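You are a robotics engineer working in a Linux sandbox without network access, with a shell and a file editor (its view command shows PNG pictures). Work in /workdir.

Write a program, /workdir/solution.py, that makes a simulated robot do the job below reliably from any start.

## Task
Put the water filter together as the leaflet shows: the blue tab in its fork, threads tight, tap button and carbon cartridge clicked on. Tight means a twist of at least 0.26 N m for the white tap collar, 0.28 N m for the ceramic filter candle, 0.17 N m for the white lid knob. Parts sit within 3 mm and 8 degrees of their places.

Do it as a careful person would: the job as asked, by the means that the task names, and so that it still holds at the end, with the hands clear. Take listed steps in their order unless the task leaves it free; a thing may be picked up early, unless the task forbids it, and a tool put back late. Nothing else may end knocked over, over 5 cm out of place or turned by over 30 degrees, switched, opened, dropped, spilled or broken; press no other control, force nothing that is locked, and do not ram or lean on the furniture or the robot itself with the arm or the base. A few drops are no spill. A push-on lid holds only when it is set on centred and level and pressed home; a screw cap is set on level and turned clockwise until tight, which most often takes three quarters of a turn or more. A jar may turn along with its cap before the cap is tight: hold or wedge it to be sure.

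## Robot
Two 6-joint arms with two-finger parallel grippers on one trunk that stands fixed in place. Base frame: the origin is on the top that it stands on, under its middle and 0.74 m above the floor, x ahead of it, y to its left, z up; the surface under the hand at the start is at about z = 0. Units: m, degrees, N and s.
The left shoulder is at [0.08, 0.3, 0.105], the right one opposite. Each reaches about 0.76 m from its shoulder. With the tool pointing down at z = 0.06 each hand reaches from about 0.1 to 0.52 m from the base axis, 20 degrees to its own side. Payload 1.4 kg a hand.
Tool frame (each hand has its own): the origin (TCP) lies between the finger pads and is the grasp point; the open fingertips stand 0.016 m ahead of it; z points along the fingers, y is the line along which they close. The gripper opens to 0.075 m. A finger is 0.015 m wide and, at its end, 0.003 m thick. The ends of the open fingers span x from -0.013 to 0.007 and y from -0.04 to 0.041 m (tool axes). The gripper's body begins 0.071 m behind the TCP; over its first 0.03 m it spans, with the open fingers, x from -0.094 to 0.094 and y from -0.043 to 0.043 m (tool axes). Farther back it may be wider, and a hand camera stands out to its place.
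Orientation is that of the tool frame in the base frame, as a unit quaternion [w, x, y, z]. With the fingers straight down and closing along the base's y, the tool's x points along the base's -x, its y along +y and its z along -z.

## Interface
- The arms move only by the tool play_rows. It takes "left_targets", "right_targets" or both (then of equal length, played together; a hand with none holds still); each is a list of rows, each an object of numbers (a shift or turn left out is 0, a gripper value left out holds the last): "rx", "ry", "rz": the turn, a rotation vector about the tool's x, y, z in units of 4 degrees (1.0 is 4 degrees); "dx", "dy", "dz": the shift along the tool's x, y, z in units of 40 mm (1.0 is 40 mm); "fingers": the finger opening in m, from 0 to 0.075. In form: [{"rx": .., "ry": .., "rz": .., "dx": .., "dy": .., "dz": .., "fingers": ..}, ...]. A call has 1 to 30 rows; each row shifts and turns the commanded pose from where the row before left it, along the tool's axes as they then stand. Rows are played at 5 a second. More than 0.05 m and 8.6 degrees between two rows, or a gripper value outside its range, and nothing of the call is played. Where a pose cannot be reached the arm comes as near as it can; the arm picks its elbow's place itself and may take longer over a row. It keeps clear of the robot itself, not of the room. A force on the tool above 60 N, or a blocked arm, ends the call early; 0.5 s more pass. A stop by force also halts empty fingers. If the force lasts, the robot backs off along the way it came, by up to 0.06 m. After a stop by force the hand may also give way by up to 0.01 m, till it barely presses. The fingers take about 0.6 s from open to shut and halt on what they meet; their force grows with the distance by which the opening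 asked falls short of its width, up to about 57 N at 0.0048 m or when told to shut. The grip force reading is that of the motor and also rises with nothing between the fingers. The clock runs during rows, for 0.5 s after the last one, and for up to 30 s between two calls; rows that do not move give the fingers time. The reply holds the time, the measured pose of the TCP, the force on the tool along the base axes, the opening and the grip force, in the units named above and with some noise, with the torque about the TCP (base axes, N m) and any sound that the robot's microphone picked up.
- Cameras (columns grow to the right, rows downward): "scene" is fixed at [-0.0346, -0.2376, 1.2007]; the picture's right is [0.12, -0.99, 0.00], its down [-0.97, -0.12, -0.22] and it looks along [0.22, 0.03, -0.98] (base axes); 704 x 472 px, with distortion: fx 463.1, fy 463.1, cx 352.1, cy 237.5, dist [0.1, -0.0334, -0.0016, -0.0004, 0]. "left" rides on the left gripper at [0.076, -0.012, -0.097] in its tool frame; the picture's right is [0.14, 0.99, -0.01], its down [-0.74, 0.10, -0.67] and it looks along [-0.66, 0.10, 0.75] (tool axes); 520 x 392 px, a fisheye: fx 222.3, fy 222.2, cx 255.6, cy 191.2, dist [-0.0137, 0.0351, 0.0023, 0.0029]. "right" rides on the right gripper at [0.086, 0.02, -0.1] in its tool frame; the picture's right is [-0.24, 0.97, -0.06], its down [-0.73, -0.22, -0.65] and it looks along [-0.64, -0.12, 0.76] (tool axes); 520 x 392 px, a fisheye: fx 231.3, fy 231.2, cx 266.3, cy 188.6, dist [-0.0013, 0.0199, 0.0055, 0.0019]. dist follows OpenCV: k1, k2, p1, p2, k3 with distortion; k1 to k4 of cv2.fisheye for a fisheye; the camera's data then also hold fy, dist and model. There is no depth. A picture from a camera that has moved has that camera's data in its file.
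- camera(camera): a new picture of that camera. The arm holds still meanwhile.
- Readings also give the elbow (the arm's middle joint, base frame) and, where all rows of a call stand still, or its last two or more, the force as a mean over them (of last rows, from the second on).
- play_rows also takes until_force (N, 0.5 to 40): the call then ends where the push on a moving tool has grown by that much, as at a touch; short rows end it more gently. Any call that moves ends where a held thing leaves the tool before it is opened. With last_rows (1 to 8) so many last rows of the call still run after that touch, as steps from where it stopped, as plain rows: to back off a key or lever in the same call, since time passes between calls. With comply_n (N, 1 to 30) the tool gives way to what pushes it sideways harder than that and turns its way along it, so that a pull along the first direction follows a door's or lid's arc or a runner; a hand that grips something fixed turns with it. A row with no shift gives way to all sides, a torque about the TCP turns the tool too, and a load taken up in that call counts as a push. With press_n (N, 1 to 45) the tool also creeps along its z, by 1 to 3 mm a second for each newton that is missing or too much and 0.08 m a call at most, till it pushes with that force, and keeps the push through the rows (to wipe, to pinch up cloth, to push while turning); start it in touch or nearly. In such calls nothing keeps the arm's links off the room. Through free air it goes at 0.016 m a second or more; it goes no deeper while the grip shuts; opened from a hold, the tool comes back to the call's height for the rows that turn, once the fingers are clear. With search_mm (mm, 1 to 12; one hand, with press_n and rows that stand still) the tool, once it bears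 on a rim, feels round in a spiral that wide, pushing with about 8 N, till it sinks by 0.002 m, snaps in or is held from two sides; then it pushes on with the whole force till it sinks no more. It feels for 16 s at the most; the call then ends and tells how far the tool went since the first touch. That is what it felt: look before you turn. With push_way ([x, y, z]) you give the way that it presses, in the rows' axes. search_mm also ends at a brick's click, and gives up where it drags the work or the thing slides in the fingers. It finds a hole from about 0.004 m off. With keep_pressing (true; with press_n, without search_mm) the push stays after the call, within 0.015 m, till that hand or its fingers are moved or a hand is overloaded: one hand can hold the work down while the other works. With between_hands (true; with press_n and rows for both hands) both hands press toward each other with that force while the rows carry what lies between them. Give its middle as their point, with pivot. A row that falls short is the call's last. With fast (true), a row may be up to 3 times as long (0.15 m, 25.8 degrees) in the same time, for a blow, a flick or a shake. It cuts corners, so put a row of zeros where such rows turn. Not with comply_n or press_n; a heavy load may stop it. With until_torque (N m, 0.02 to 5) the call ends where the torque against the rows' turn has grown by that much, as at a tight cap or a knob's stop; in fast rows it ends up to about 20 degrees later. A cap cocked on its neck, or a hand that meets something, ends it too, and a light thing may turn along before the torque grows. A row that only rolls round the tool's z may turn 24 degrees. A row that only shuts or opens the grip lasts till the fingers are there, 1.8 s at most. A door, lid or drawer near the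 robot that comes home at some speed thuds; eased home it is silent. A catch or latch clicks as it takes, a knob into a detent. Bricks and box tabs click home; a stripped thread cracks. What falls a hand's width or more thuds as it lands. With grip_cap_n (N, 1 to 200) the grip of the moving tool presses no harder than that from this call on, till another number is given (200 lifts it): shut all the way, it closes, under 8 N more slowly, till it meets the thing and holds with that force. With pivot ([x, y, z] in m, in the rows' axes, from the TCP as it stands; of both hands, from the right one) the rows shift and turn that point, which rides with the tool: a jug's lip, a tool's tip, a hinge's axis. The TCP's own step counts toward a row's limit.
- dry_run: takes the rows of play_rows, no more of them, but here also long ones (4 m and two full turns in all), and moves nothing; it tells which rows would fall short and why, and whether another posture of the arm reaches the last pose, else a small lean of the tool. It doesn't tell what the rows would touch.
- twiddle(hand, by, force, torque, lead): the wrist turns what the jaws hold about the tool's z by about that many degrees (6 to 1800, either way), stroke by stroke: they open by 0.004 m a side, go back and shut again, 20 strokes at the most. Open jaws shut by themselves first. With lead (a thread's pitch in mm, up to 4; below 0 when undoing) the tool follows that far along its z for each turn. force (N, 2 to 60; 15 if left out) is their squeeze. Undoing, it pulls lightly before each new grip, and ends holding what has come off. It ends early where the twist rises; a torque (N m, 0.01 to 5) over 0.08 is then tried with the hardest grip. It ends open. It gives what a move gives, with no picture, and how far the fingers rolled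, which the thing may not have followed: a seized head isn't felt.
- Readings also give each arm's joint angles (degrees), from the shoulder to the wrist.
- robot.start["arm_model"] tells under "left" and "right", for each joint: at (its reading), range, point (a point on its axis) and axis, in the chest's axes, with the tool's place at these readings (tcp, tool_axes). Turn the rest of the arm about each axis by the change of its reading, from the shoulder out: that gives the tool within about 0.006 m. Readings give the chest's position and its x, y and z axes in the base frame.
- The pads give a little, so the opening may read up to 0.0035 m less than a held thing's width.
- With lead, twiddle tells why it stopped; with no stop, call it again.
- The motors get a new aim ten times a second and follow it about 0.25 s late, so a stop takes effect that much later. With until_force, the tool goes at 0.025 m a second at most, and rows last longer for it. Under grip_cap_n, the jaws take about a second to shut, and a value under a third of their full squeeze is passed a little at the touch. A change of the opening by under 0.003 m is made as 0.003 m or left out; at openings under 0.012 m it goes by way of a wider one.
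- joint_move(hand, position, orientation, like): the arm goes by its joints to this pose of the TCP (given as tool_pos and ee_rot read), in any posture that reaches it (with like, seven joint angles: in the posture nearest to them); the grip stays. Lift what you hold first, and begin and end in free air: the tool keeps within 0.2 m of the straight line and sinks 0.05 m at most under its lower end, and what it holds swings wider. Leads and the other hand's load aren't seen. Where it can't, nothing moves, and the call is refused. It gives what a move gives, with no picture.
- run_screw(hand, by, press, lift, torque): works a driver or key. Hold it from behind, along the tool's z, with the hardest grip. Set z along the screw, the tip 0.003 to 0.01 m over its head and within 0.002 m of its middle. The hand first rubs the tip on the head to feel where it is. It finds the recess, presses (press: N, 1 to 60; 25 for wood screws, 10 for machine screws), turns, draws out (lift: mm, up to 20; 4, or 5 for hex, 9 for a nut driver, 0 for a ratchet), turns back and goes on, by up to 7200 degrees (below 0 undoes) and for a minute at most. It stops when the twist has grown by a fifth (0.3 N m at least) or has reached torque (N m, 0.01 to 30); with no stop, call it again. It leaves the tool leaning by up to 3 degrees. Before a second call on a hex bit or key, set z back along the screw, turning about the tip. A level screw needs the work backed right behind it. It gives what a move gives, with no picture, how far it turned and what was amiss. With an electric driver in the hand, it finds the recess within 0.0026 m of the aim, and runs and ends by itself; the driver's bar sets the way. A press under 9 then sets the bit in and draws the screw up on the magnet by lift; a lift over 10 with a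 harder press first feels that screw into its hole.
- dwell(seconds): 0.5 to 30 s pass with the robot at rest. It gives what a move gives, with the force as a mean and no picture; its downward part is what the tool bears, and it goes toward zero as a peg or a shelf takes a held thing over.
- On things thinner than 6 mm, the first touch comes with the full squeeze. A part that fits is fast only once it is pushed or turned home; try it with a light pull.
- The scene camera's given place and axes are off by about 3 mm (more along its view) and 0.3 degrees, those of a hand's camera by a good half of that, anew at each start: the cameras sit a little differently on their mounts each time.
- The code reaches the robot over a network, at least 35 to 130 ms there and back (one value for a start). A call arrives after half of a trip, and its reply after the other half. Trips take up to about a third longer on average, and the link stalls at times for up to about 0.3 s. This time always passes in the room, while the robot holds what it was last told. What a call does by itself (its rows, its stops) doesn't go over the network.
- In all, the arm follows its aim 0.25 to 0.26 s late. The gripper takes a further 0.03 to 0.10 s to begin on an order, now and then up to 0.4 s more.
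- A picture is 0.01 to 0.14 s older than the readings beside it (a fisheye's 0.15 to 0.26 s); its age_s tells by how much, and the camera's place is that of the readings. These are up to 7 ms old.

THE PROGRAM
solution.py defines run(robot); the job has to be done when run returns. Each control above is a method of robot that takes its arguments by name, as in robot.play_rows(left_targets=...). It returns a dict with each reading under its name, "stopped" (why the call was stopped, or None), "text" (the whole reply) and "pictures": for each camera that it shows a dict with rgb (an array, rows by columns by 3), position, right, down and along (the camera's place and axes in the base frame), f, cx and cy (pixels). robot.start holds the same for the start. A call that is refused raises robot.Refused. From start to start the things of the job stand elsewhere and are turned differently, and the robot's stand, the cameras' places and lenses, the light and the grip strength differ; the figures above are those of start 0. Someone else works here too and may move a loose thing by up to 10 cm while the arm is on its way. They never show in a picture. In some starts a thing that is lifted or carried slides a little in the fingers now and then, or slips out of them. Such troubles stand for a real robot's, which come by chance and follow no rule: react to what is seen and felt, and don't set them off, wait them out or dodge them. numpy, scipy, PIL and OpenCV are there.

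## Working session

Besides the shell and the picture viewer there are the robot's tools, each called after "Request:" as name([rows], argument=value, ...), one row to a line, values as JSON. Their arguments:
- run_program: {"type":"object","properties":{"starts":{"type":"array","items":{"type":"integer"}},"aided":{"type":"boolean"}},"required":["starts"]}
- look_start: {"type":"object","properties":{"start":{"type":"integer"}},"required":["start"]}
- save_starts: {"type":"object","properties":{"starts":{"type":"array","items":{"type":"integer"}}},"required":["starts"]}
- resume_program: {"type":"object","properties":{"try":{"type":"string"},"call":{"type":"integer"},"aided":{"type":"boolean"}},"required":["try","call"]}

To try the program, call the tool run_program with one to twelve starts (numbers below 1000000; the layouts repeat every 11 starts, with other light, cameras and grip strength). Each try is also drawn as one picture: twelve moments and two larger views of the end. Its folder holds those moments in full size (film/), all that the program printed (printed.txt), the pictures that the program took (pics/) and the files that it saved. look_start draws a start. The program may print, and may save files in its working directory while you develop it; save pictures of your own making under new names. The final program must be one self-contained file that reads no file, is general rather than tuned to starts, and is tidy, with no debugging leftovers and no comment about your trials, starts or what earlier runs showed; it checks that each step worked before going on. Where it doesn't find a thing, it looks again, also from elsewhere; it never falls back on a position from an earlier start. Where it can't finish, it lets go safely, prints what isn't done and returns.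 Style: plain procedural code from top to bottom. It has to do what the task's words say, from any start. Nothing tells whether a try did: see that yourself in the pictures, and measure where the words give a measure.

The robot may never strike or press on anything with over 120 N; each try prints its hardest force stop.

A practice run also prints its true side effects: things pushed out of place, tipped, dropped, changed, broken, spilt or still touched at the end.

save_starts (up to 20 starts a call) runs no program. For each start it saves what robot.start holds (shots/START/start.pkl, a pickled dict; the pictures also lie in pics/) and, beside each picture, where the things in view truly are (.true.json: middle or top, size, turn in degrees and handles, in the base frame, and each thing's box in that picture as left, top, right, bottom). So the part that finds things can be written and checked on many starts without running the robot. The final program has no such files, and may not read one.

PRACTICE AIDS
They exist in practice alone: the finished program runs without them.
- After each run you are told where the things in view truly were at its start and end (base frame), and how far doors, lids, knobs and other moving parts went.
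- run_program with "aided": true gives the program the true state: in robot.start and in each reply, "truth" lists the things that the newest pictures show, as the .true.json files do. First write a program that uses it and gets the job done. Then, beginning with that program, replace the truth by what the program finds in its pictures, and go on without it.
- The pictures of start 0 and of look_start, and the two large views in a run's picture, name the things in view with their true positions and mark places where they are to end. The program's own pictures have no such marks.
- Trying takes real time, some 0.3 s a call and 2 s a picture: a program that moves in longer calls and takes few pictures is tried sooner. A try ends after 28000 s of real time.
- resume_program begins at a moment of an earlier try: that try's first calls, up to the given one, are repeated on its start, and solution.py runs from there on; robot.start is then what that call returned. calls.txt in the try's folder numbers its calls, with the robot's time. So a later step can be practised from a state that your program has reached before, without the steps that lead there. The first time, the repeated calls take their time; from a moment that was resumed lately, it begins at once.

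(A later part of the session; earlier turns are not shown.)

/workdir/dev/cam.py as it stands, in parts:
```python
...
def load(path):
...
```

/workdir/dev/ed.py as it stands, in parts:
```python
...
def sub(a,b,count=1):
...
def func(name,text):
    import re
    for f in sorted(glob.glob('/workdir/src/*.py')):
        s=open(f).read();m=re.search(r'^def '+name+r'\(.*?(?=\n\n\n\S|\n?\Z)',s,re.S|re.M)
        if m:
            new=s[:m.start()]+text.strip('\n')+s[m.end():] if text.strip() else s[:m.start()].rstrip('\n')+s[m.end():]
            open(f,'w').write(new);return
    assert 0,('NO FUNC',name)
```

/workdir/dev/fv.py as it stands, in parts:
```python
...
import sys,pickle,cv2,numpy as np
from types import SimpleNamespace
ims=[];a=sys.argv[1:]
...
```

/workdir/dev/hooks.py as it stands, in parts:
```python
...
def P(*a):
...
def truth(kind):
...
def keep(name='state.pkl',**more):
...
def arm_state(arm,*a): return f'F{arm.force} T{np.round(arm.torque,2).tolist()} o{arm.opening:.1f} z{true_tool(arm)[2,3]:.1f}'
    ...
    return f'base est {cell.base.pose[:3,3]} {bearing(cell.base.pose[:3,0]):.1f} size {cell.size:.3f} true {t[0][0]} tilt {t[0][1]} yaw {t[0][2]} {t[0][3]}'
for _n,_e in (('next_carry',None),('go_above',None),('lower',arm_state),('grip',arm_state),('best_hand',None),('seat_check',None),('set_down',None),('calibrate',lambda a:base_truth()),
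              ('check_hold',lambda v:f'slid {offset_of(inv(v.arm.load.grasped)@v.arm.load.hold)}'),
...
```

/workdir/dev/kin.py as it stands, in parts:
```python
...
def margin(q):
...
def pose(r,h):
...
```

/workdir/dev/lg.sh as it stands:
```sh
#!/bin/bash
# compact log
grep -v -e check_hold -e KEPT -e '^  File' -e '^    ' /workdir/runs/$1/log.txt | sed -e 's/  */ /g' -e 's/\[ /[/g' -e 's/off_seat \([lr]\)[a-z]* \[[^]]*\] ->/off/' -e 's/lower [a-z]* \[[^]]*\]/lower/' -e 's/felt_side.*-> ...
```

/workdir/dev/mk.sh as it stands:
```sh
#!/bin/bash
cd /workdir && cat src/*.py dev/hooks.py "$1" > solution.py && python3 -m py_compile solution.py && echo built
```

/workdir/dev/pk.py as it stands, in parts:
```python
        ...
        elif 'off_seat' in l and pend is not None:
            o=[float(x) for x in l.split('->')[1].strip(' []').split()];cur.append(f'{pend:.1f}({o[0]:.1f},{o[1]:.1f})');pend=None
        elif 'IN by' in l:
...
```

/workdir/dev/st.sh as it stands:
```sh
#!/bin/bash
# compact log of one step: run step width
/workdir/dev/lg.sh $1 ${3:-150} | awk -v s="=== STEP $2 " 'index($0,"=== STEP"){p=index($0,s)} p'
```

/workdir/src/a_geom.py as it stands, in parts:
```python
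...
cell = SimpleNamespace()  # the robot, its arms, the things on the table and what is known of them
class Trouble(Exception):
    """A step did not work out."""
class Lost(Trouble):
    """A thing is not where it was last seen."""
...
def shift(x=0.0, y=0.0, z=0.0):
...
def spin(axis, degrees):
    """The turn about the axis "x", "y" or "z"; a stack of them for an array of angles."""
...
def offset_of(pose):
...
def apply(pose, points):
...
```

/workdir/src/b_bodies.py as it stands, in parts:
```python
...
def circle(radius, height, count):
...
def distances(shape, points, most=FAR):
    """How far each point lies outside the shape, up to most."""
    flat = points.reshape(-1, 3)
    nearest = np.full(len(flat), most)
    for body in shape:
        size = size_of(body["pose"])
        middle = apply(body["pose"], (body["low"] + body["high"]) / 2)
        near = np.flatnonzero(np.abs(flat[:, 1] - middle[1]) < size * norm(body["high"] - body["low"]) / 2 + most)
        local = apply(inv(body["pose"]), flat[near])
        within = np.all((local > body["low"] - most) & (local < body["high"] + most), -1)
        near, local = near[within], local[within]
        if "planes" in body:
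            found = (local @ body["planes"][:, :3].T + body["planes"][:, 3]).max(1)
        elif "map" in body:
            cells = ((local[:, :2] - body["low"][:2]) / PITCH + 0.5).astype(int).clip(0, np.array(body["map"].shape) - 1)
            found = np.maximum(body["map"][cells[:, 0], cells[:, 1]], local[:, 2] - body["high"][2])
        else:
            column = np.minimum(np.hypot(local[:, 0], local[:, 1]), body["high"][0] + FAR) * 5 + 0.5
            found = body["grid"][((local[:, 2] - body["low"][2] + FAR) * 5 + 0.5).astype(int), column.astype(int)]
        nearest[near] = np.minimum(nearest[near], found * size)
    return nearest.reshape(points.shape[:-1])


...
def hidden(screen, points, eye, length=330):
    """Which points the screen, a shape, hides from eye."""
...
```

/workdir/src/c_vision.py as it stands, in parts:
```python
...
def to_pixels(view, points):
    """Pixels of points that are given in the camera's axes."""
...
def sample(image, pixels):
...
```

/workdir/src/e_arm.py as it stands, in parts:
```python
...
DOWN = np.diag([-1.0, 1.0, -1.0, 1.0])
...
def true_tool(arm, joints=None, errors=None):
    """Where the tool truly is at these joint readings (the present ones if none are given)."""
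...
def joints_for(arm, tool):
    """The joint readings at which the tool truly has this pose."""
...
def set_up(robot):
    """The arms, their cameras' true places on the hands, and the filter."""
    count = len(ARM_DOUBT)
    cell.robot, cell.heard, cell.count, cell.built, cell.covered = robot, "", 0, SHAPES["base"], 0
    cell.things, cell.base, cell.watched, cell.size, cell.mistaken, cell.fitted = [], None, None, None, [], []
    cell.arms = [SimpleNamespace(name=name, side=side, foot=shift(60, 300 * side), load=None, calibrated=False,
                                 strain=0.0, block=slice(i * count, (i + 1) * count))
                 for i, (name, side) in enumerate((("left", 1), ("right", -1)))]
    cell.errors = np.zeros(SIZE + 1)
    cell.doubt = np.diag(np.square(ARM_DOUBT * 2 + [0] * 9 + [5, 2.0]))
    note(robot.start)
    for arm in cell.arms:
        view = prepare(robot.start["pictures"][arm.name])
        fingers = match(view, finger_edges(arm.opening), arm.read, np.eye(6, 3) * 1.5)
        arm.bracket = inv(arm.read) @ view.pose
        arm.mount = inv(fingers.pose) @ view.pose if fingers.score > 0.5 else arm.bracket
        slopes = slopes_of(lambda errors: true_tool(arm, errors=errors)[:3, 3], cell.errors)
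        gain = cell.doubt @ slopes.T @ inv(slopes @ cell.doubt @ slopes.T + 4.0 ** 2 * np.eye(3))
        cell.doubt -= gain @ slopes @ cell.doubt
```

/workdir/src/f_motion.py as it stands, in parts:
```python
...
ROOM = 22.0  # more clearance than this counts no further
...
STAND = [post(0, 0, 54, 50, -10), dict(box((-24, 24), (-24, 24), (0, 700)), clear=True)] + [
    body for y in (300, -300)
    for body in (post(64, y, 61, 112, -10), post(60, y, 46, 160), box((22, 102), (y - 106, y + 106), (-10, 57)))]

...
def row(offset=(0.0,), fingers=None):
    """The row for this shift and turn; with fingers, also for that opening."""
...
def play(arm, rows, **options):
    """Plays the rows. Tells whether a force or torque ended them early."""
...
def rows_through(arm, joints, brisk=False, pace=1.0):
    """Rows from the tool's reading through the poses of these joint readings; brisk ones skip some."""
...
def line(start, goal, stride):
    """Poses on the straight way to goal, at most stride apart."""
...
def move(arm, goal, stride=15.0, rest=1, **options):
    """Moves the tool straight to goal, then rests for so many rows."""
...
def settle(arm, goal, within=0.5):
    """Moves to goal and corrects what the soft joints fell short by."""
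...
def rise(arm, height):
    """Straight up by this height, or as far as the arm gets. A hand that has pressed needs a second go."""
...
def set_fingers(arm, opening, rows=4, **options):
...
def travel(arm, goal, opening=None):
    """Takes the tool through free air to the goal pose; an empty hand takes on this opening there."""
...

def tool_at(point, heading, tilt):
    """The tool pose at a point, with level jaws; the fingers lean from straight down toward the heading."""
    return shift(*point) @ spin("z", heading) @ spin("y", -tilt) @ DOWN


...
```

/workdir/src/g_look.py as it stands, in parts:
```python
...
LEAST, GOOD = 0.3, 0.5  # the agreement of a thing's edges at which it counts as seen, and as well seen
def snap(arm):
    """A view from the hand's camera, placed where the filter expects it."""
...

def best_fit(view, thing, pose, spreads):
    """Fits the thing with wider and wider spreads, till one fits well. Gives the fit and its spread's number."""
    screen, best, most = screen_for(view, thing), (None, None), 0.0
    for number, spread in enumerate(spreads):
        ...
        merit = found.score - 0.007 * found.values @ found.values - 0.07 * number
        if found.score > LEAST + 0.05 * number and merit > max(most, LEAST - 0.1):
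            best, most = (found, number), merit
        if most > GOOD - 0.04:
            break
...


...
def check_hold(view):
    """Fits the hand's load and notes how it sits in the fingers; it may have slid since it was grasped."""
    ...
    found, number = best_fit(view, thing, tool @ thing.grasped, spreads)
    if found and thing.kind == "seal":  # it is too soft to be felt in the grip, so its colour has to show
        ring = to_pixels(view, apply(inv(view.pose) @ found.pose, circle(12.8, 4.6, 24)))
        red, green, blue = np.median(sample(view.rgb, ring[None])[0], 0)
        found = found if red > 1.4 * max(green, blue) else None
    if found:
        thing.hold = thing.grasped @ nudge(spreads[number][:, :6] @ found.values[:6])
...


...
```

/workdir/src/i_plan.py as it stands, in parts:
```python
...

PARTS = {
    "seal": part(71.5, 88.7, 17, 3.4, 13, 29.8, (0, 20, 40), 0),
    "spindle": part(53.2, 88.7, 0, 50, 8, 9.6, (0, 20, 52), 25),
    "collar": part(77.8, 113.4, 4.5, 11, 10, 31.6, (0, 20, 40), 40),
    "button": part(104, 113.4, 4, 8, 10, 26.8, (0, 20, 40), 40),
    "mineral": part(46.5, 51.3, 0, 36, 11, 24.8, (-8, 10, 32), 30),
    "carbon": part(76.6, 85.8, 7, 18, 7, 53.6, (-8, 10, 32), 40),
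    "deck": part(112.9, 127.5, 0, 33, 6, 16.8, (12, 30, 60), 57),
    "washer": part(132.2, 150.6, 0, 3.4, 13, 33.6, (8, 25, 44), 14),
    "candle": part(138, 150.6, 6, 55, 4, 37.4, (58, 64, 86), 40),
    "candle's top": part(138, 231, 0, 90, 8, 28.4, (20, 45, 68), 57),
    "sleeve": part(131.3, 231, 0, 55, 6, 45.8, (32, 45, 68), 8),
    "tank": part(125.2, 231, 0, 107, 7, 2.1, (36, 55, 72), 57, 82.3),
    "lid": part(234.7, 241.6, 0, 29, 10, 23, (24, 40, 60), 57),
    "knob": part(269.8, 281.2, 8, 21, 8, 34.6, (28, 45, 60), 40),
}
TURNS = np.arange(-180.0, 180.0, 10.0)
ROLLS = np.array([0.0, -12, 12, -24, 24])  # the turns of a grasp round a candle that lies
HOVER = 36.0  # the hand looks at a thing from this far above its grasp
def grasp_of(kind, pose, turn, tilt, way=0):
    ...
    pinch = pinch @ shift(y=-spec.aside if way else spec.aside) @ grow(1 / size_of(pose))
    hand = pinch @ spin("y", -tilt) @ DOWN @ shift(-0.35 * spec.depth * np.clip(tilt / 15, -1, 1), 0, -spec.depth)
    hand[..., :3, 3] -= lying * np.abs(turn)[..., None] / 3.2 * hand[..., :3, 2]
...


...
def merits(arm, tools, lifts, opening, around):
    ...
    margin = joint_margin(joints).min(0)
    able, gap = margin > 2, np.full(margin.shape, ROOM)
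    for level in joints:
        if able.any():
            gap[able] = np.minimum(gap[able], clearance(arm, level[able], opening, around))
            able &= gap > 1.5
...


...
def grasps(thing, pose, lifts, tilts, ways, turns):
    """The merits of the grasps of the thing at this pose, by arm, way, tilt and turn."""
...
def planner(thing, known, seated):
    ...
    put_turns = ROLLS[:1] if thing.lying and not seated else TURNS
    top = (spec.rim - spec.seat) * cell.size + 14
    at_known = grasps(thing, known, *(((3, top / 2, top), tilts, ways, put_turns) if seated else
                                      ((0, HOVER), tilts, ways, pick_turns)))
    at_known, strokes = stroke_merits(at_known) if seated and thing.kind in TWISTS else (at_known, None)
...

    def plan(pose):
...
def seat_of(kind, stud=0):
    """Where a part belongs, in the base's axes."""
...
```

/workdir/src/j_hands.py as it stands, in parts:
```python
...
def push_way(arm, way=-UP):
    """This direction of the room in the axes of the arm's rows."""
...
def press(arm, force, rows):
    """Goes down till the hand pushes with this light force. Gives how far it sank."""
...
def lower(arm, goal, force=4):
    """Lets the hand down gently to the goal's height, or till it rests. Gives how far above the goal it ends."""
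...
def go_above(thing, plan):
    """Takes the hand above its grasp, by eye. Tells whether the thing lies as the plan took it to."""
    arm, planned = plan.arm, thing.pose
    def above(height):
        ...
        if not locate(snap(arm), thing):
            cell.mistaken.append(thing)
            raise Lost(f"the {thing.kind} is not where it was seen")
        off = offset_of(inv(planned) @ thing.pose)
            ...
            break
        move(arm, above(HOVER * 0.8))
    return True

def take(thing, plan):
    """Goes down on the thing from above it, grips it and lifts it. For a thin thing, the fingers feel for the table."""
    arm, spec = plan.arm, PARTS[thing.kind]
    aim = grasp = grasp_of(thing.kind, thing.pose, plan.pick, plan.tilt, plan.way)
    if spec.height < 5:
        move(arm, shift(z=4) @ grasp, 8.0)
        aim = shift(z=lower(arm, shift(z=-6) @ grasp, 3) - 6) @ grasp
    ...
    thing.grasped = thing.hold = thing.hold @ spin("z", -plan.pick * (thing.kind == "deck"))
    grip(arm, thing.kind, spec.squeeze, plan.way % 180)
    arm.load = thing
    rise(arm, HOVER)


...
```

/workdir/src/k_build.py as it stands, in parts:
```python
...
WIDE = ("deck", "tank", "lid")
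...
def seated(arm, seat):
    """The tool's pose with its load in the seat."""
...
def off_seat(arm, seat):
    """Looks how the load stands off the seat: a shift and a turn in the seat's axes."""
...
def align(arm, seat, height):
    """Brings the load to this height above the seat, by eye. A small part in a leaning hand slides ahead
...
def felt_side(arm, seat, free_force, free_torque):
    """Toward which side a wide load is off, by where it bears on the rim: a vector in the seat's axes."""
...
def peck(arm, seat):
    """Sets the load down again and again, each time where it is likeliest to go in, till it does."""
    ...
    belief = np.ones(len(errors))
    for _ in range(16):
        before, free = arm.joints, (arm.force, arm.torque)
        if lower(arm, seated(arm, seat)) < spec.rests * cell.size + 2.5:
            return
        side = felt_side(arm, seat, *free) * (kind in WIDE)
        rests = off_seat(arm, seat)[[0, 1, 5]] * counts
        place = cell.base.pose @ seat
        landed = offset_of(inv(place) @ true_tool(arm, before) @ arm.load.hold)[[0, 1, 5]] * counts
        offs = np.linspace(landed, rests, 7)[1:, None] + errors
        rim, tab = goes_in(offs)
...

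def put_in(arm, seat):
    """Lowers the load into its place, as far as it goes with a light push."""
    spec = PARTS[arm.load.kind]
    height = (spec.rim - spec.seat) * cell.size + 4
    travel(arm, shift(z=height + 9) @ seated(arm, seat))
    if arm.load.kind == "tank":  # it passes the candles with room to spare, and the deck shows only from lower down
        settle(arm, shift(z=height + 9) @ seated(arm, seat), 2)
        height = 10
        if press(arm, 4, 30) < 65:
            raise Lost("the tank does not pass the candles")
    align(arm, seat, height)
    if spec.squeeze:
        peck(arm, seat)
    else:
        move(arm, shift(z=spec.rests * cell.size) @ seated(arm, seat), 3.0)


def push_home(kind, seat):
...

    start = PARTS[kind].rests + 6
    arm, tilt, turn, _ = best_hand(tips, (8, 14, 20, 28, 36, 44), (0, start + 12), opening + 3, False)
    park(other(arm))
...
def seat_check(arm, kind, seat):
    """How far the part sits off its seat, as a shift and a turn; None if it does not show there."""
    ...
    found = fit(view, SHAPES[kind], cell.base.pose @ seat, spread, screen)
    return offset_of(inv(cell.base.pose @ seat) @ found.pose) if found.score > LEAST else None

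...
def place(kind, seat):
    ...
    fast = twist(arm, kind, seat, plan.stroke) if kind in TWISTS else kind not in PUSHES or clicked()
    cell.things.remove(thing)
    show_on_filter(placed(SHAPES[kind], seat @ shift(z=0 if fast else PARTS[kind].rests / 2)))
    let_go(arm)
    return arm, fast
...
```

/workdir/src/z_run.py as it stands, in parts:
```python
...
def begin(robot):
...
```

```bash
cd /workdir && dev/st.sh 042_start3 11 150 | head -22; grep check_hold runs/042_start3/log.txt | awk -F'[][|]' '$2>520 && $2<560' | cut -c1-120 | head -8; python3 dev/fv.py 042_start3 532 556
```

```text
[517|983] === STEP 11 ('candle', 1)
[517|983] next_carry candle [426.6 4.3 131.2] -> (candle[222. 86. 18.] plan(left w0 t74 12>80 s90.0 m28) None)
[520|994] go_above candle[225. 84. 18.] plan(left w0 t74 12>80 s90.0 m28) -> True
[522|998] grip left candle 40 0 -> None F[0.1 0.2 -0. ] T[0.03, 0.0, -0.02] o35.3 z24.4
[525|1004] off [7.5 3.7 28.9 1.7 -10.4 -0.6]
[527|1007] off [-0.6 0.1 18.7 -1.2 0.6 0.3]
[529|1009] off [1.6 -0.8 17.1 0.1 -1.8 0. ]
[531|1012] off [-0.1 0.3 15.9 0.1 1.1 0.2]
[534|1019] lower -> 12.2 F[0.9 -1.3 4.6] T[-0.01, 0.01, -0.01] o35.3 z199.5
[534|1019] side [-0.1 -0.2]
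[535|1019] off [7.9 -3.1 14.3 -1.4 -2.6 0.7]
[537|1024] lower -> 14.3 F[0.5 -1.2 4.1] T[0.04, -0.02, -0.02] o35.3 z201.5
[537|1024] side [0.4 -0.1]
[538|1024] off [3.5 -3.3 16.2 -0.9 -0.7 0.4]
[540|1029] lower -> 15.5 F[1. -1.4 4. ] T[0.02, 0.02, -0.04] o35.3 z201.8
[540|1029] side [-0.4 -0.1]
[541|1029] off [3.5 -1.7 15.4 -2.1 -2.3 0.5]
[543|1034] lower -> 14.7 F[0.2 -1.2 4.1] T[0.05, 0.01, 0.0] o35.3 z201.9
[543|1034] side [-0.1 0.3]
[544|1034] off [0.7 0.4 15.6 -1.7 -2.3 0.2]
[546|1039] lower -> 14.3 F[0.5 -1.4 4.2] T[0.03, -0.01, 0.01] o35.0 z201.6
[546|1039] side [-0.4 0.5]
[525|1004] check_hold view -> fit(0.47 v1.9) slid [ 0.  0.  0.  0. -0. -0.]
[527|1007] check_hold view -> fit(0.48 v1.1) slid [-0.2 -1.1 -0.1 -1.1  0.3 -0. ]
[529|1009] check_hold view -> fit(0.48 v1.3) slid [ 1.3 -1.3 -0.2 -1.2 -1.1  0. ]
[531|1012] check_hold view -> fit(0.49 v1.1) slid [ 0.1 -1.1 -0.1 -1.1  0.1 -0. ]
[535|1019] check_hold view -> fit(0.50 v0.7) slid [ 0.6 -0.7  0.  -0.7 -0.4  0. ]
[538|1024] check_hold view -> fit(0.50 v1.2) slid [-0.6 -0.2  0.9 -0.   1.1 -0. ]
[541|1029] check_hold view -> fit(0.47 v1.3) slid [ 0.6 -1.4  0.  -1.2 -0.3 -0. ]
[544|1034] check_hold view -> fit(0.46 v1.4) slid [ 1.  -1.4  0.  -1.3 -0.8  0. ]
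```

View /tmp/v.jpg

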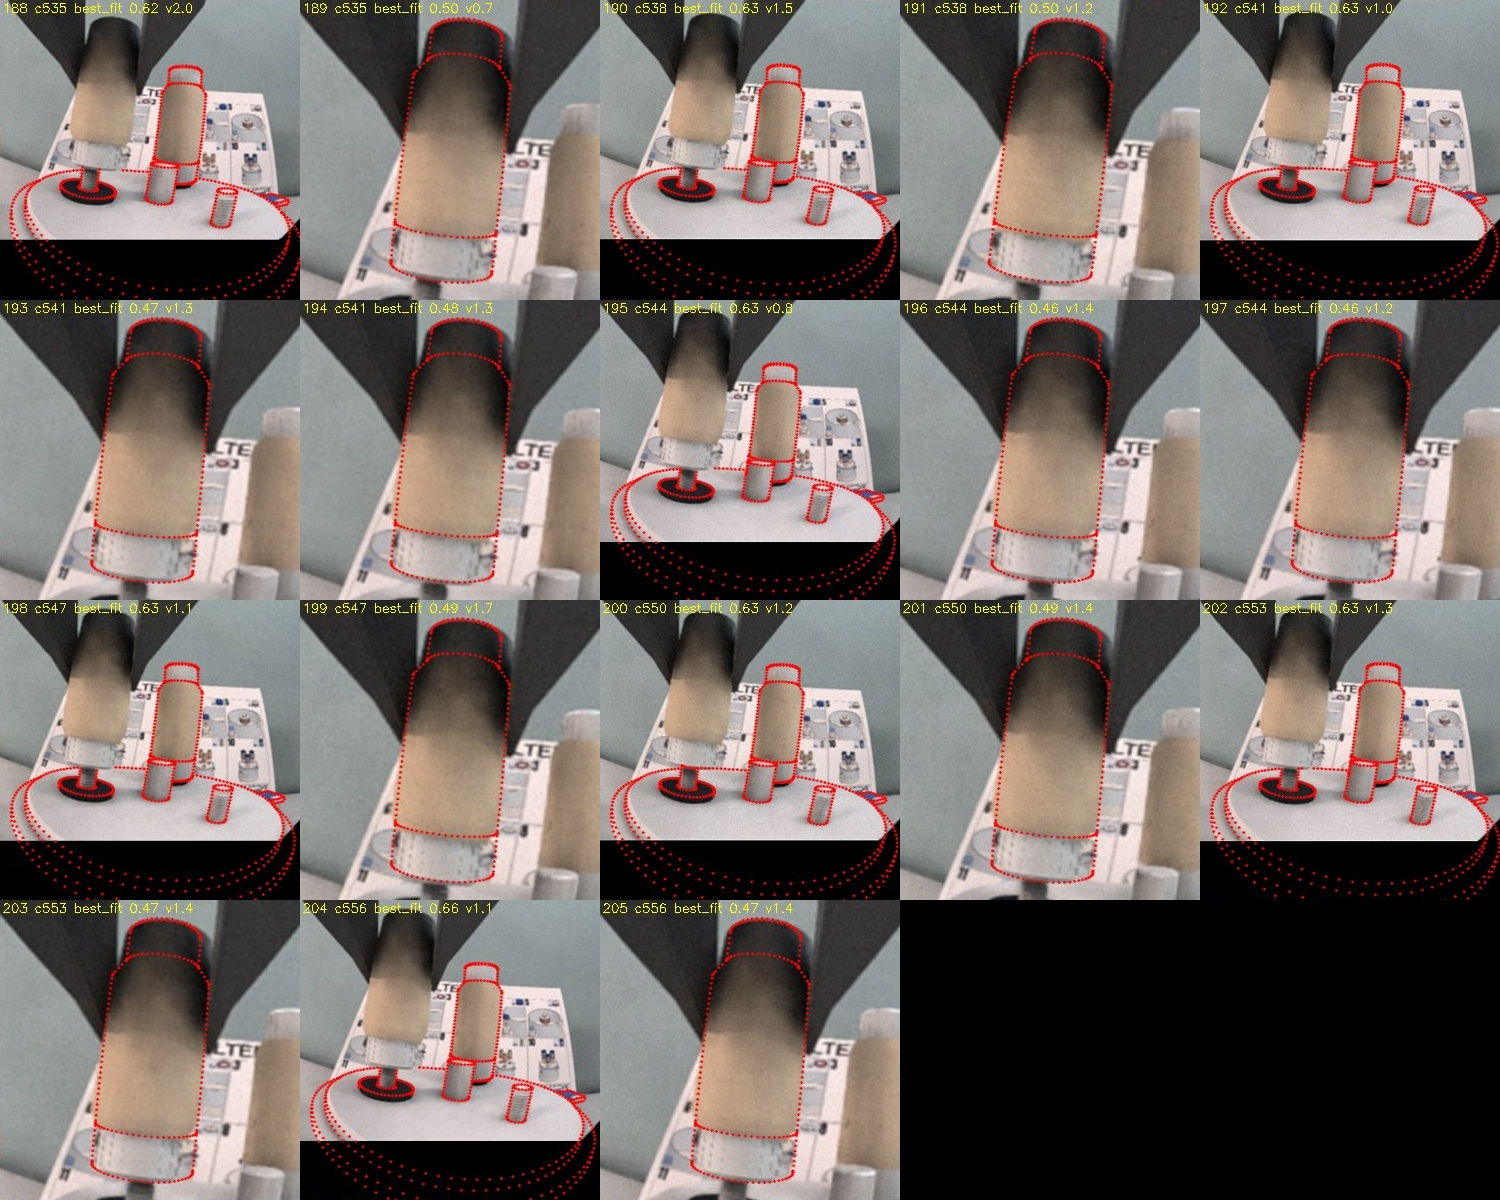

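```bash
cd /workdir && grep -h -A1 'aims\[' old/v5/k_build.py old/src_m/k_build.py old/src_0742/*.py 2>/dev/null | cut -c1-170; sed -n '533,541p' runs/042_start3/calls.txt | cut -c1-220; python3 - <<'E'
exec(open('/workdir/dev/lib.py').read())
import glob,json
F=sorted(glob.glob('/workdir/runs/042_start3/pics/*left.json'),key=lambda s:int(s.split('/')[-1].split('_')[0]))
o=[]
for f in F:
    k=int(f.split('/')[-1].split('_')[0])
    if 560<k<640:
        j=json.load(open(f));o.append(f"{k}:{(np.array(j['position'])*1000).round(1)}")
print(' '.join(o))
E
```

```text
        rim, tab = goes_in(aims[:, None] + errors)
        x, y, turn = aims[((rim * tab ** counts[2]) @ belief).argmax()] - (0.7 * landed + 0.3 * rests)
        hop(arm, place @ shift(x, y, 7) @ spin("z", turn) @ inv(place) @ true_tool(arm))
533 1016.6 s play_rows
534 1018.9 s play_rows
535 1019.0 s camera
536 1021.3 s play_rows
537 1023.8 s play_rows
538 1023.9 s camera
539 1026.2 s play_rows
540 1028.9 s play_rows
541 1029.0 s camera
567:[192.3  85.9 177.7] 572:[307.   -2.5 164.5] 574:[302.3  -5.7 179.9] 576:[302.3  -6.8 176.6] 578:[302.7  -6.  179.4] 582:[308.3 -10.8 170.2] 585:[305.5 -10.4 171.6] 588:[304.1  -8.1 171.7] 592:[301.8  -5.7 172.6] 595:[302.3  -7.5 172.3] 598:[304.   -8.4 171.5] 601:[303.7  -5.7 171. ] 604:[301.9  -8.  171.8] 607:[297.2  -4.2 174.9] 611:[307.3  -9.9 170.3] 614:[303.5  -8.9 172.2] 617:[296.7  -2.8 173.1] 620:[308.4  -9.5 171.2] 623:[302.7  -9.6 172.8] 627:[298.5  -4.  174.7] 631:[309.9 -10.8 169.8] 633:[303.4  -8.9 173.2]
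```

```bash
cd /workdir && sed -i 's/({o\[0\]:.1f},{o\[1\]:.1f})/({o[0]:.1f},{o[1]:.1f},{o[2]:.1f})/' dev/pk.py && python3 dev/pk.py collar,candle 042_start3 042_start5 042_start6 042_start7 | cut -c1-200; grep -h 'grip.*washer' runs/042_start*/log.txt | sed 's/.* o/o/' | tr '\n' ' '; grep survey runs/042_start3/log.txt | cut -c1-100 | head -4
```

```text
0423 coll lt40 15.8(0.8,-0.6,17.7) 5.3(-1.6,0.3,5.6) IN
0423 cand rt62 5.7(2.7,1.4,6.2) IN
0423 cand lt74 12.2(7.9,-3.1,14.3) 14.3(3.5,-3.3,16.2) 15.5(3.5,-1.7,15.4) 14.7(0.7,0.4,15.6) 14.3(0.7,-1.6,16.5) 15.3(3.3,-1.4,15.6) 14.3(3.2,0.6,15.6) 14.6(1.1,-2.0,15.6) 14.9(-6.4,3.0,15.3) 14.1(5.
0423 cand lt78 14.2(6.8,-3.2,15.4) 15.0(3.4,-3.0,16.1) 15.0(0.6,-1.4,16.0) 15.4(2.0,-1.2,16.1) 15.2(2.8,-0.1,16.1) 14.6(2.9,-3.1,15.8) 15.1(1.3,-0.3,16.1) 14.9(3.1,2.0,16.3) 15.5(0.3,-2.5,16.0) 15.1(2
0423 cand lt66 12.3(10.4,-1.0,14.7) 14.7(-0.2,-2.1,15.4) 14.4(3.7,0.5,15.7) 14.9(1.2,-0.9,15.7) 14.4(3.3,0.0,15.7) 14.7(1.9,-0.7,15.6) 14.5(2.8,1.4,15.4) 14.7(-0.1,0.5,15.6) 13.4(6.3,-2.5,14.8) 14.6(1
0425 coll lt24 10.4(0.5,-0.1,12.1) 7.1(-2.3,-0.8,8.0) 18.9(4.7,-1.8,21.4) 6.9(-1.7,-0.5,7.9) 19.0(4.4,-2.2,21.4) 16.8(-0.3,0.2,19.2) 17.4(0.1,-1.3,19.5) 17.5(0.4,-0.1,19.7) 16.7(-0.8,0.5,19.1) 18.4(4.
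0425 coll lt24 20.2(0.7,0.0,23.2) 12.0(-3.1,-1.1,13.4) 12.0(-2.9,-0.1,13.7) 20.5(1.6,-1.1,23.2) 20.2(1.0,0.6,23.1) 19.1(-2.0,-0.2,21.4) 20.2(1.5,-1.3,22.6) 20.1(1.1,0.9,22.9) 18.9(-1.1,-1.5,21.7) 20.6
0425 coll lt24 6.9(-2.1,0.1,7.8) 19.2(3.9,-3.1,21.8) 19.2(1.8,-1.1,21.7) 7.3(-2.2,-0.7,7.9) 18.9(2.6,-0.9,22.1) 19.0(0.8,0.9,21.6) 19.6(3.0,-2.3,21.9) 18.2(-0.0,-0.9,20.5) 19.2(1.7,1.7,21.8) 7.2(-3.0,
0425 cand lt62 7.3(2.4,0.4,8.3) IN
0425 cand rt70 5.7(1.6,1.4,6.6) IN
0425 cand lt70 8.5(0.3,0.4,10.5) 7.3(-0.0,0.6,8.2) IN
0426 coll lt40 10.0(1.2,-1.4,10.7) 10.2(-0.1,1.2,10.2) 9.2(0.7,0.6,9.5) 5.1(-1.5,0.4,5.3) IN
0426 cand lt62 6.3(1.4,-0.1,6.6) IN
0426 cand lt82 5.8(1.8,0.3,6.1) IN
0426 cand rt66 6.6(3.5,1.1,6.9) IN
0427 coll lt36 10.7(0.3,0.8,11.4) 7.0(-2.2,0.2,7.3) 20.1(1.4,-5.3,20.5) 17.9(0.1,-1.0,18.6) 17.7(0.3,0.1,18.2) 20.0(3.1,0.2,20.4) 18.3(0.7,1.0,19.0) 17.9(0.5,-0.3,18.6) 7.2(-0.9,0.5,7.2) 19.6(0.4,-5.0
0427 coll lt20 7.2(-1.2,0.2,7.4) 19.6(4.7,-1.3,20.5) 18.5(0.9,0.2,19.0) 7.6(-1.5,-0.3,7.4) 19.7(4.8,-1.4,20.7) 18.5(0.7,-0.6,19.1) 7.2(-1.4,0.5,7.0) 19.7(5.0,0.8,20.4) 18.5(0.9,0.9,19.2) 7.4(-1.7,-0.3
0427 coll lt20 7.3(-1.2,0.5,7.5) 19.6(4.7,-0.5,20.6) 18.9(0.5,0.0,19.2) 17.4(-0.8,-0.3,17.9) 18.1(-0.0,0.1,18.7) 18.0(-0.7,1.2,18.6) 17.8(-0.4,0.0,18.3) 18.5(-0.2,-1.0,19.0) 7.3(-2.0,-0.2,7.6) 19.9(4.
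0427 cand lt66 6.5(1.6,-0.3,6.9) IN
0427 cand rt74 9.0(0.3,0.7,9.5) 8.7(0.8,0.6,9.6) 8.8(0.8,0.2,9.6) 10.1(0.5,-0.2,9.8) 9.4(-0.0,-0.2,9.9) 9.5(0.0,0.3,9.6) 9.5(-0.2,1.4,9.9) 9.3(0.1,0.4,9.9) 8.8(0.6,-0.7,9.6) 10.1(0.7,-0.2,9.8) 9.7(1.6
0427 cand rt74 16.9(0.4,0.8,18.3) 17.8(1.1,0.2,18.2) 17.4(2.0,-0.8,17.6) 15.3(-5.8,0.9,16.1) 15.5(-2.4,0.2,15.9) 16.2(-6.4,1.5,16.5) 14.7(3.8,3.4,15.4) 15.5(-6.5,1.4,16.3) 15.8(-1.8,1.0,15.6) 15.6(-7.
o29.4 z18.5 o29.4 z15.3 o30.1 z16.6 o25.5 z10.8 o24.0 z11.2 o23.8 z11.2 o30.7 z16.5 o30.7 z15.7 o30.1 z15.9 o30.8 z15.7 o29.3 z17.4 o29.6 z15.2 [10|37] survey {'lid': (1, 0.4, 0.45, [(86.8, (view) -> None missing []
[61|112] survey (seal) -> None missing ['washer', 'mineral']
[282|503] survey (mineral) -> None missing ['washer']
[311|561] survey (carbon) -> None missing ['washer']
```

```bash
cd /workdir && cp -r src old/v6 && cat > /tmp/ed1.py <<'E'
exec(open('/workdir/dev/ed.py').read())
# ---- parts
func('part','''
def part(seat, rim, caught, height, depth, width, tilts, squeeze, aside=0.0):
    """seat: its height in the filter; rim: the height that it has to clear on its way down; caught: it has gone
    in when it is this near its seat. The fingers pinch it at this height, depth beyond the tool's point, where it
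    has this width, with this squeeze, so far aside of its axis; tilts: the hand's least, best and greatest tilt."""
    return SimpleNamespace(seat=seat, rim=rim, caught=caught, height=height, depth=depth, width=width, squeeze=squeeze,
                           tilts=np.arange(tilts[0], tilts[2] + 1.0, 4), tilt=tilts[1], aside=aside, flat=height < 5)
''')
s=open('src/i_plan.py').read();a=s.index('PARTS = {');b=s.index('TURNS = ')
s=s[:a]+'''PARTS = {
    "seal": part(71.5, 88.7, 17, 4.3, 13, 4.1, (8, 20, 32), 25, 12.8),
    "spindle": part(53.2, 88.7, 28, 50, 8, 9.6, (0, 20, 52), 25),
    "collar": part(77.8, 113.4, 16.3, 11, 10, 31.6, (0, 20, 40), 40),
    "button": part(104, 113.4, 7, 8, 10, 26.8, (0, 20, 40), 40),
    "mineral": part(46.5, 51.3, 2.7, 36, 11, 24.8, (-8, 10, 32), 30),
    "carbon": part(76.6, 85.8, 11.5, 18, 7, 53.6, (-8, 10, 32), 40),
    "deck": part(112.9, 127.5, 2.5, 33, 6, 16.8, (12, 30, 60), 57),
    "washer": part(132.2, 152, 11, 4.3, 13, 33.6, (8, 25, 44), 7),
    "candle": part(138, 154.2, 13, 55, 4, 37.4, (58, 64, 86), 40),
    "candle's top": part(138, 231, 0, 90, 8, 28.4, (20, 45, 68), 57),
    "sleeve": part(131.3, 231, 70, 55, 6, 45.8, (32, 45, 68), 8),
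    "tank": part(125.2, 231, 2.7, 107, 7, 2.1, (36, 55, 72), 57, 82.3),
    "lid": part(234.7, 241.6, 2.7, 29, 10, 23, (24, 40, 60), 57),
    "knob": part(269.8, 281.2, 11, 21, 8, 34.6, (28, 45, 60), 40),
}
'''+s[b:];open('src/i_plan.py','w').write(s)
sub('''    hand = pinch @ spin("y", -tilt) @ DOWN @ shift(-0.35 * spec.depth * np.clip(tilt / 15, -1, 1), 0, -spec.depth)''',
'''    toward_corner = 0.35 * spec.depth * np.clip(tilt / (45 if spec.flat else 15), -1, 1)
    hand = pinch @ spin("y", -tilt) @ DOWN @ shift(-toward_corner, 0, -spec.depth)''')
sub('''    top = (spec.rim - spec.seat) * cell.size + 14
    at_known = grasps(thing, known, *(((3, top / 2, top), tilts, ways, put_turns) if seated else
                                      ((0, HOVER), tilts, ways, pick_turns)))''','''    top = (spec.rim - spec.seat) * cell.size + 14
    lifts = (top, top + 10) if thing.kind == "seal" else (3, top / 2, top)  # the seal is let go on top of the neck
    at_known = grasps(thing, known, lifts if seated else (0, HOVER), tilts, ways, put_turns if seated else pick_turns)''')
sub('''    able, gap = margin > 2, np.full(margin.shape, ROOM)
''','''    able, gap = margin > 2, np.full(margin.shape, ROOM)
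    for barred in arm.barred:
        able &= np.abs(joints[0] - barred).max(-1) > 7
''')
sub('''strain=0.0, block=''','''strain=0.0, barred=[], block=''')
# ---- the stand gives way in planning
sub('''        nearest[near] = np.minimum(nearest[near], found * size)''','''        found = np.maximum(found, 0.4 * found + 5) if body.get("guarded") else found  # the robot itself keeps off it
        nearest[near] = np.minimum(nearest[near], found * size)''')
sub('''    body for y in (300, -300)
''','''    dict(body, guarded=True) for y in (300, -300)
''')
sub('''def tool_at(''','''def barred(arm, goal):
    """Asks the robot whether its own body bars the straight way to the goal, and bears that in mind."""
    joints = joints_for(arm, line(true_tool(arm), goal, 15.0))
    answer = cell.robot.dry_run(**{arm.name + "_targets": rows_through(arm, joints)})["text"]
    short = max(map(float, re.findall(r"short by ([0-9.]+) m", answer)), default=0.0) > 0.0
    arm.barred += [joints[-1]] * short
    return short


def tool_at(''')
sub('''from types import''','''import re
from types import''')
# ---- hands
func('grip','''
def grip(arm, kind, askew=False):
    set_fingers(arm, 0, 4, grip_cap_n=PARTS[kind].squeeze)
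    if not -7 < arm.opening - PARTS[kind].width * cell.size < (22 if askew else 4):
        raise Trouble(f"the fingers missed the {kind}")
''')
sub('''            cell.mistaken.append(thing)
''','''            cell.things.remove(thing)
            cell.mistaken.append(thing)
''')
sub('''        move(arm, above(HOVER * 0.8))
    return True''','''        move(arm, above(HOVER * 0.8))
    return not barred(arm, above(0))''')
sub('''Tells whether the thing lies as the plan took it to.''','''Tells whether the plan still holds there.''')
sub('''    if spec.height < 5:
''','''    if spec.flat:
''')
sub('''For a thin thing,''','''For a flat thing,''')
sub('''    grip(arm, thing.kind, spec.squeeze, plan.way % 180)
    arm.load = thing
    rise(arm, HOVER)
''','''    grip(arm, thing.kind, plan.way % 180)
    arm.load = thing
    rise(arm, HOVER)
    if not holds(arm):
        raise Lost(f"the {thing.kind} did not come along")


def holds(arm):
    """Whether the hand still has its load. A thin wall is not felt between the fingers, so it has to show."""
    spec = arm.load and PARTS[arm.load.kind]
    if spec and not (check_hold(snap(arm)) if spec.aside else arm.opening > 0.4 * spec.width):
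        arm.load = None
    return bool(arm.load)
''')
# ---- colour checks
sub('''def best_fit(''','''def coloured(view, kind, pose, screen):
    """Whether the seal shows red at this pose, or a washer black; their edges alone are easily mistaken."""
    if kind not in ("seal", "washer"):
        return True
    points = apply(pose, circle(12.8, 4.6, 24))
    seen = ~hidden(screen, points, view.pose[:3, 3])
    red, green, blue = sample(view.rgb, to_pixels(view, apply(inv(view.pose), points))[None])[0].T
    return (seen & (red > 1.4 * np.maximum(green, blue) if kind == "seal" else green < 0.4)).sum() > 0.7 * seen.sum()


def best_fit(''')
sub('''        if found.score > LEAST + 0.05 * number and merit > max(most, LEAST - 0.1):
            best, most = (found, number), merit''','''        if found.score > LEAST + 0.05 * number and merit > max(most, LEAST - 0.1):
            best, most = ((found, number), merit) if coloured(view, thing.kind, found.pose, screen) else (best, most)''')
sub('''    if found and thing.kind == "seal":  # it is too soft to be felt in the grip, so its colour has to show
        ring = to_pixels(view, apply(inv(view.pose) @ found.pose, circle(12.8, 4.6, 24)))
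        red, green, blue = np.median(sample(view.rgb, ring[None])[0], 0)
        found = found if red > 1.4 * max(green, blue) else None
''','')
sub('''    return offset_of(inv(cell.base.pose @ seat) @ found.pose) if found.score > LEAST else None''','''    if found.score > LEAST and coloured(view, kind, found.pose, screen):
        return offset_of(inv(cell.base.pose @ seat) @ found.pose)''')
# ---- pecking
sub('''    for _ in range(16):
        before, free = arm.joints, (arm.force, arm.torque)
        if lower(arm, seated(arm, seat)) < spec.rests * cell.size + 2.5:
            return
        side = felt_side(arm, seat, *free) * (kind in WIDE)
        rests = off_seat(arm, seat)[[0, 1, 5]] * counts
        place = cell.base.pose @ seat
''','''    for _ in range(16):
        before, free = arm.joints, (arm.force, arm.torque)
        if lower(arm, seated(arm, seat)) < 0.75 * spec.caught * cell.size:
            return
        side, off = felt_side(arm, seat, *free) * (kind in WIDE), off_seat(arm, seat)
        if off[2] < spec.caught:
            return
        place, rests = cell.base.pose @ seat, off[[0, 1, 5]] * counts
''')
sub('''shift(x, y, 7) @ spin''','''shift(x, y, 7) @ spin''')
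func('put_in','''
def put_in(arm, seat):
    """Lowers the load into its place, as far as it goes with a light push."""
    spec = PARTS[arm.load.kind]
    height = (spec.rim - spec.seat) * cell.size + 4
    travel(arm, shift(z=height + 9) @ seated(arm, seat))
    if arm.load.kind == "seal":
        return hook_on(arm, seat)
    if arm.load.kind == "tank":  # it passes the candles with room to spare, and the deck shows only from lower down
        settle(arm, shift(z=height + 9) @ seated(arm, seat), 2)
        height = 10
        if press(arm, 4, 30) < 65:
            raise Lost("the tank does not pass the candles")
    align(arm, seat, height)
    peck(arm, seat)
''')
sub('''def put_in(''','''def hook_on(arm, seat):
    """Hooks the seal's free side over the tap's neck, draws it up against the neck and lays it level."""
    side = np.sign(inv(arm.load.hold)[1, 3])

    def ring(slack, height, droop):
        return seat @ shift(0, side * (11 - slack), PARTS["seal"].caught + height) @ spin("x", side * droop) @ shift(y=-11 * side)

    align(arm, ring(2.5, 10, 12), 0)
    lower(arm, seated(arm, seat), 2)
    HOOK(arm, seat, ring)


def put_in(''')
sub('''    start = PARTS[kind].rests + 6
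''','''    start = PARTS[kind].caught + 4
''')
sub('''PARTS[kind].rests / 2''','''3''')
sub("('grip',arm_state)","('grip',arm_state),('barred',None)")
E
python3 /tmp/ed1.py && cat > exp/e32.py <<'E'
def ST(): return [(t[0].round().tolist(),t[1],t[3]) for t in truth('seal')]
def rd(arm,seat): return offset_of(inv(cell.base.pose@seat)@true_tool(arm)@arm.load.hold)
def HOOK(arm,seat,ring):
    def show(tag):
        r=rd(arm,seat);v=snap(arm);f=check_hold(v);P(tag,r,rd(arm,seat),arm_state(arm),ST())
    def go(a,b,n):
        step=seated(arm,b)@inv(seated(arm,a))
        rows=rows_through(arm,joints_for(arm,line(true_tool(arm),step@true_tool(arm),n)))
        play(arm,rows+[row()]*2,press_n=2,push_way=push_way(arm))
    show('landed');keep('h.pkl')
    go(ring(2.5,0,12),ring(-3,0,12),1);show('pulled')
    go(ring(-3,0,12),ring(-0.5,0,4),4);show('level')
def push_home(kind,seat): return cell.hand
def experiment(robot):
    begin(robot)
    try:
        arm,_=place('seal',seat_of('seal'));P(seat_check(arm,'seal',seat_of('seal')),ST())
    except Trouble as e: P('TROUBLE',e)
E
dev/mk.sh exp/e32.py
```

```text
built
```

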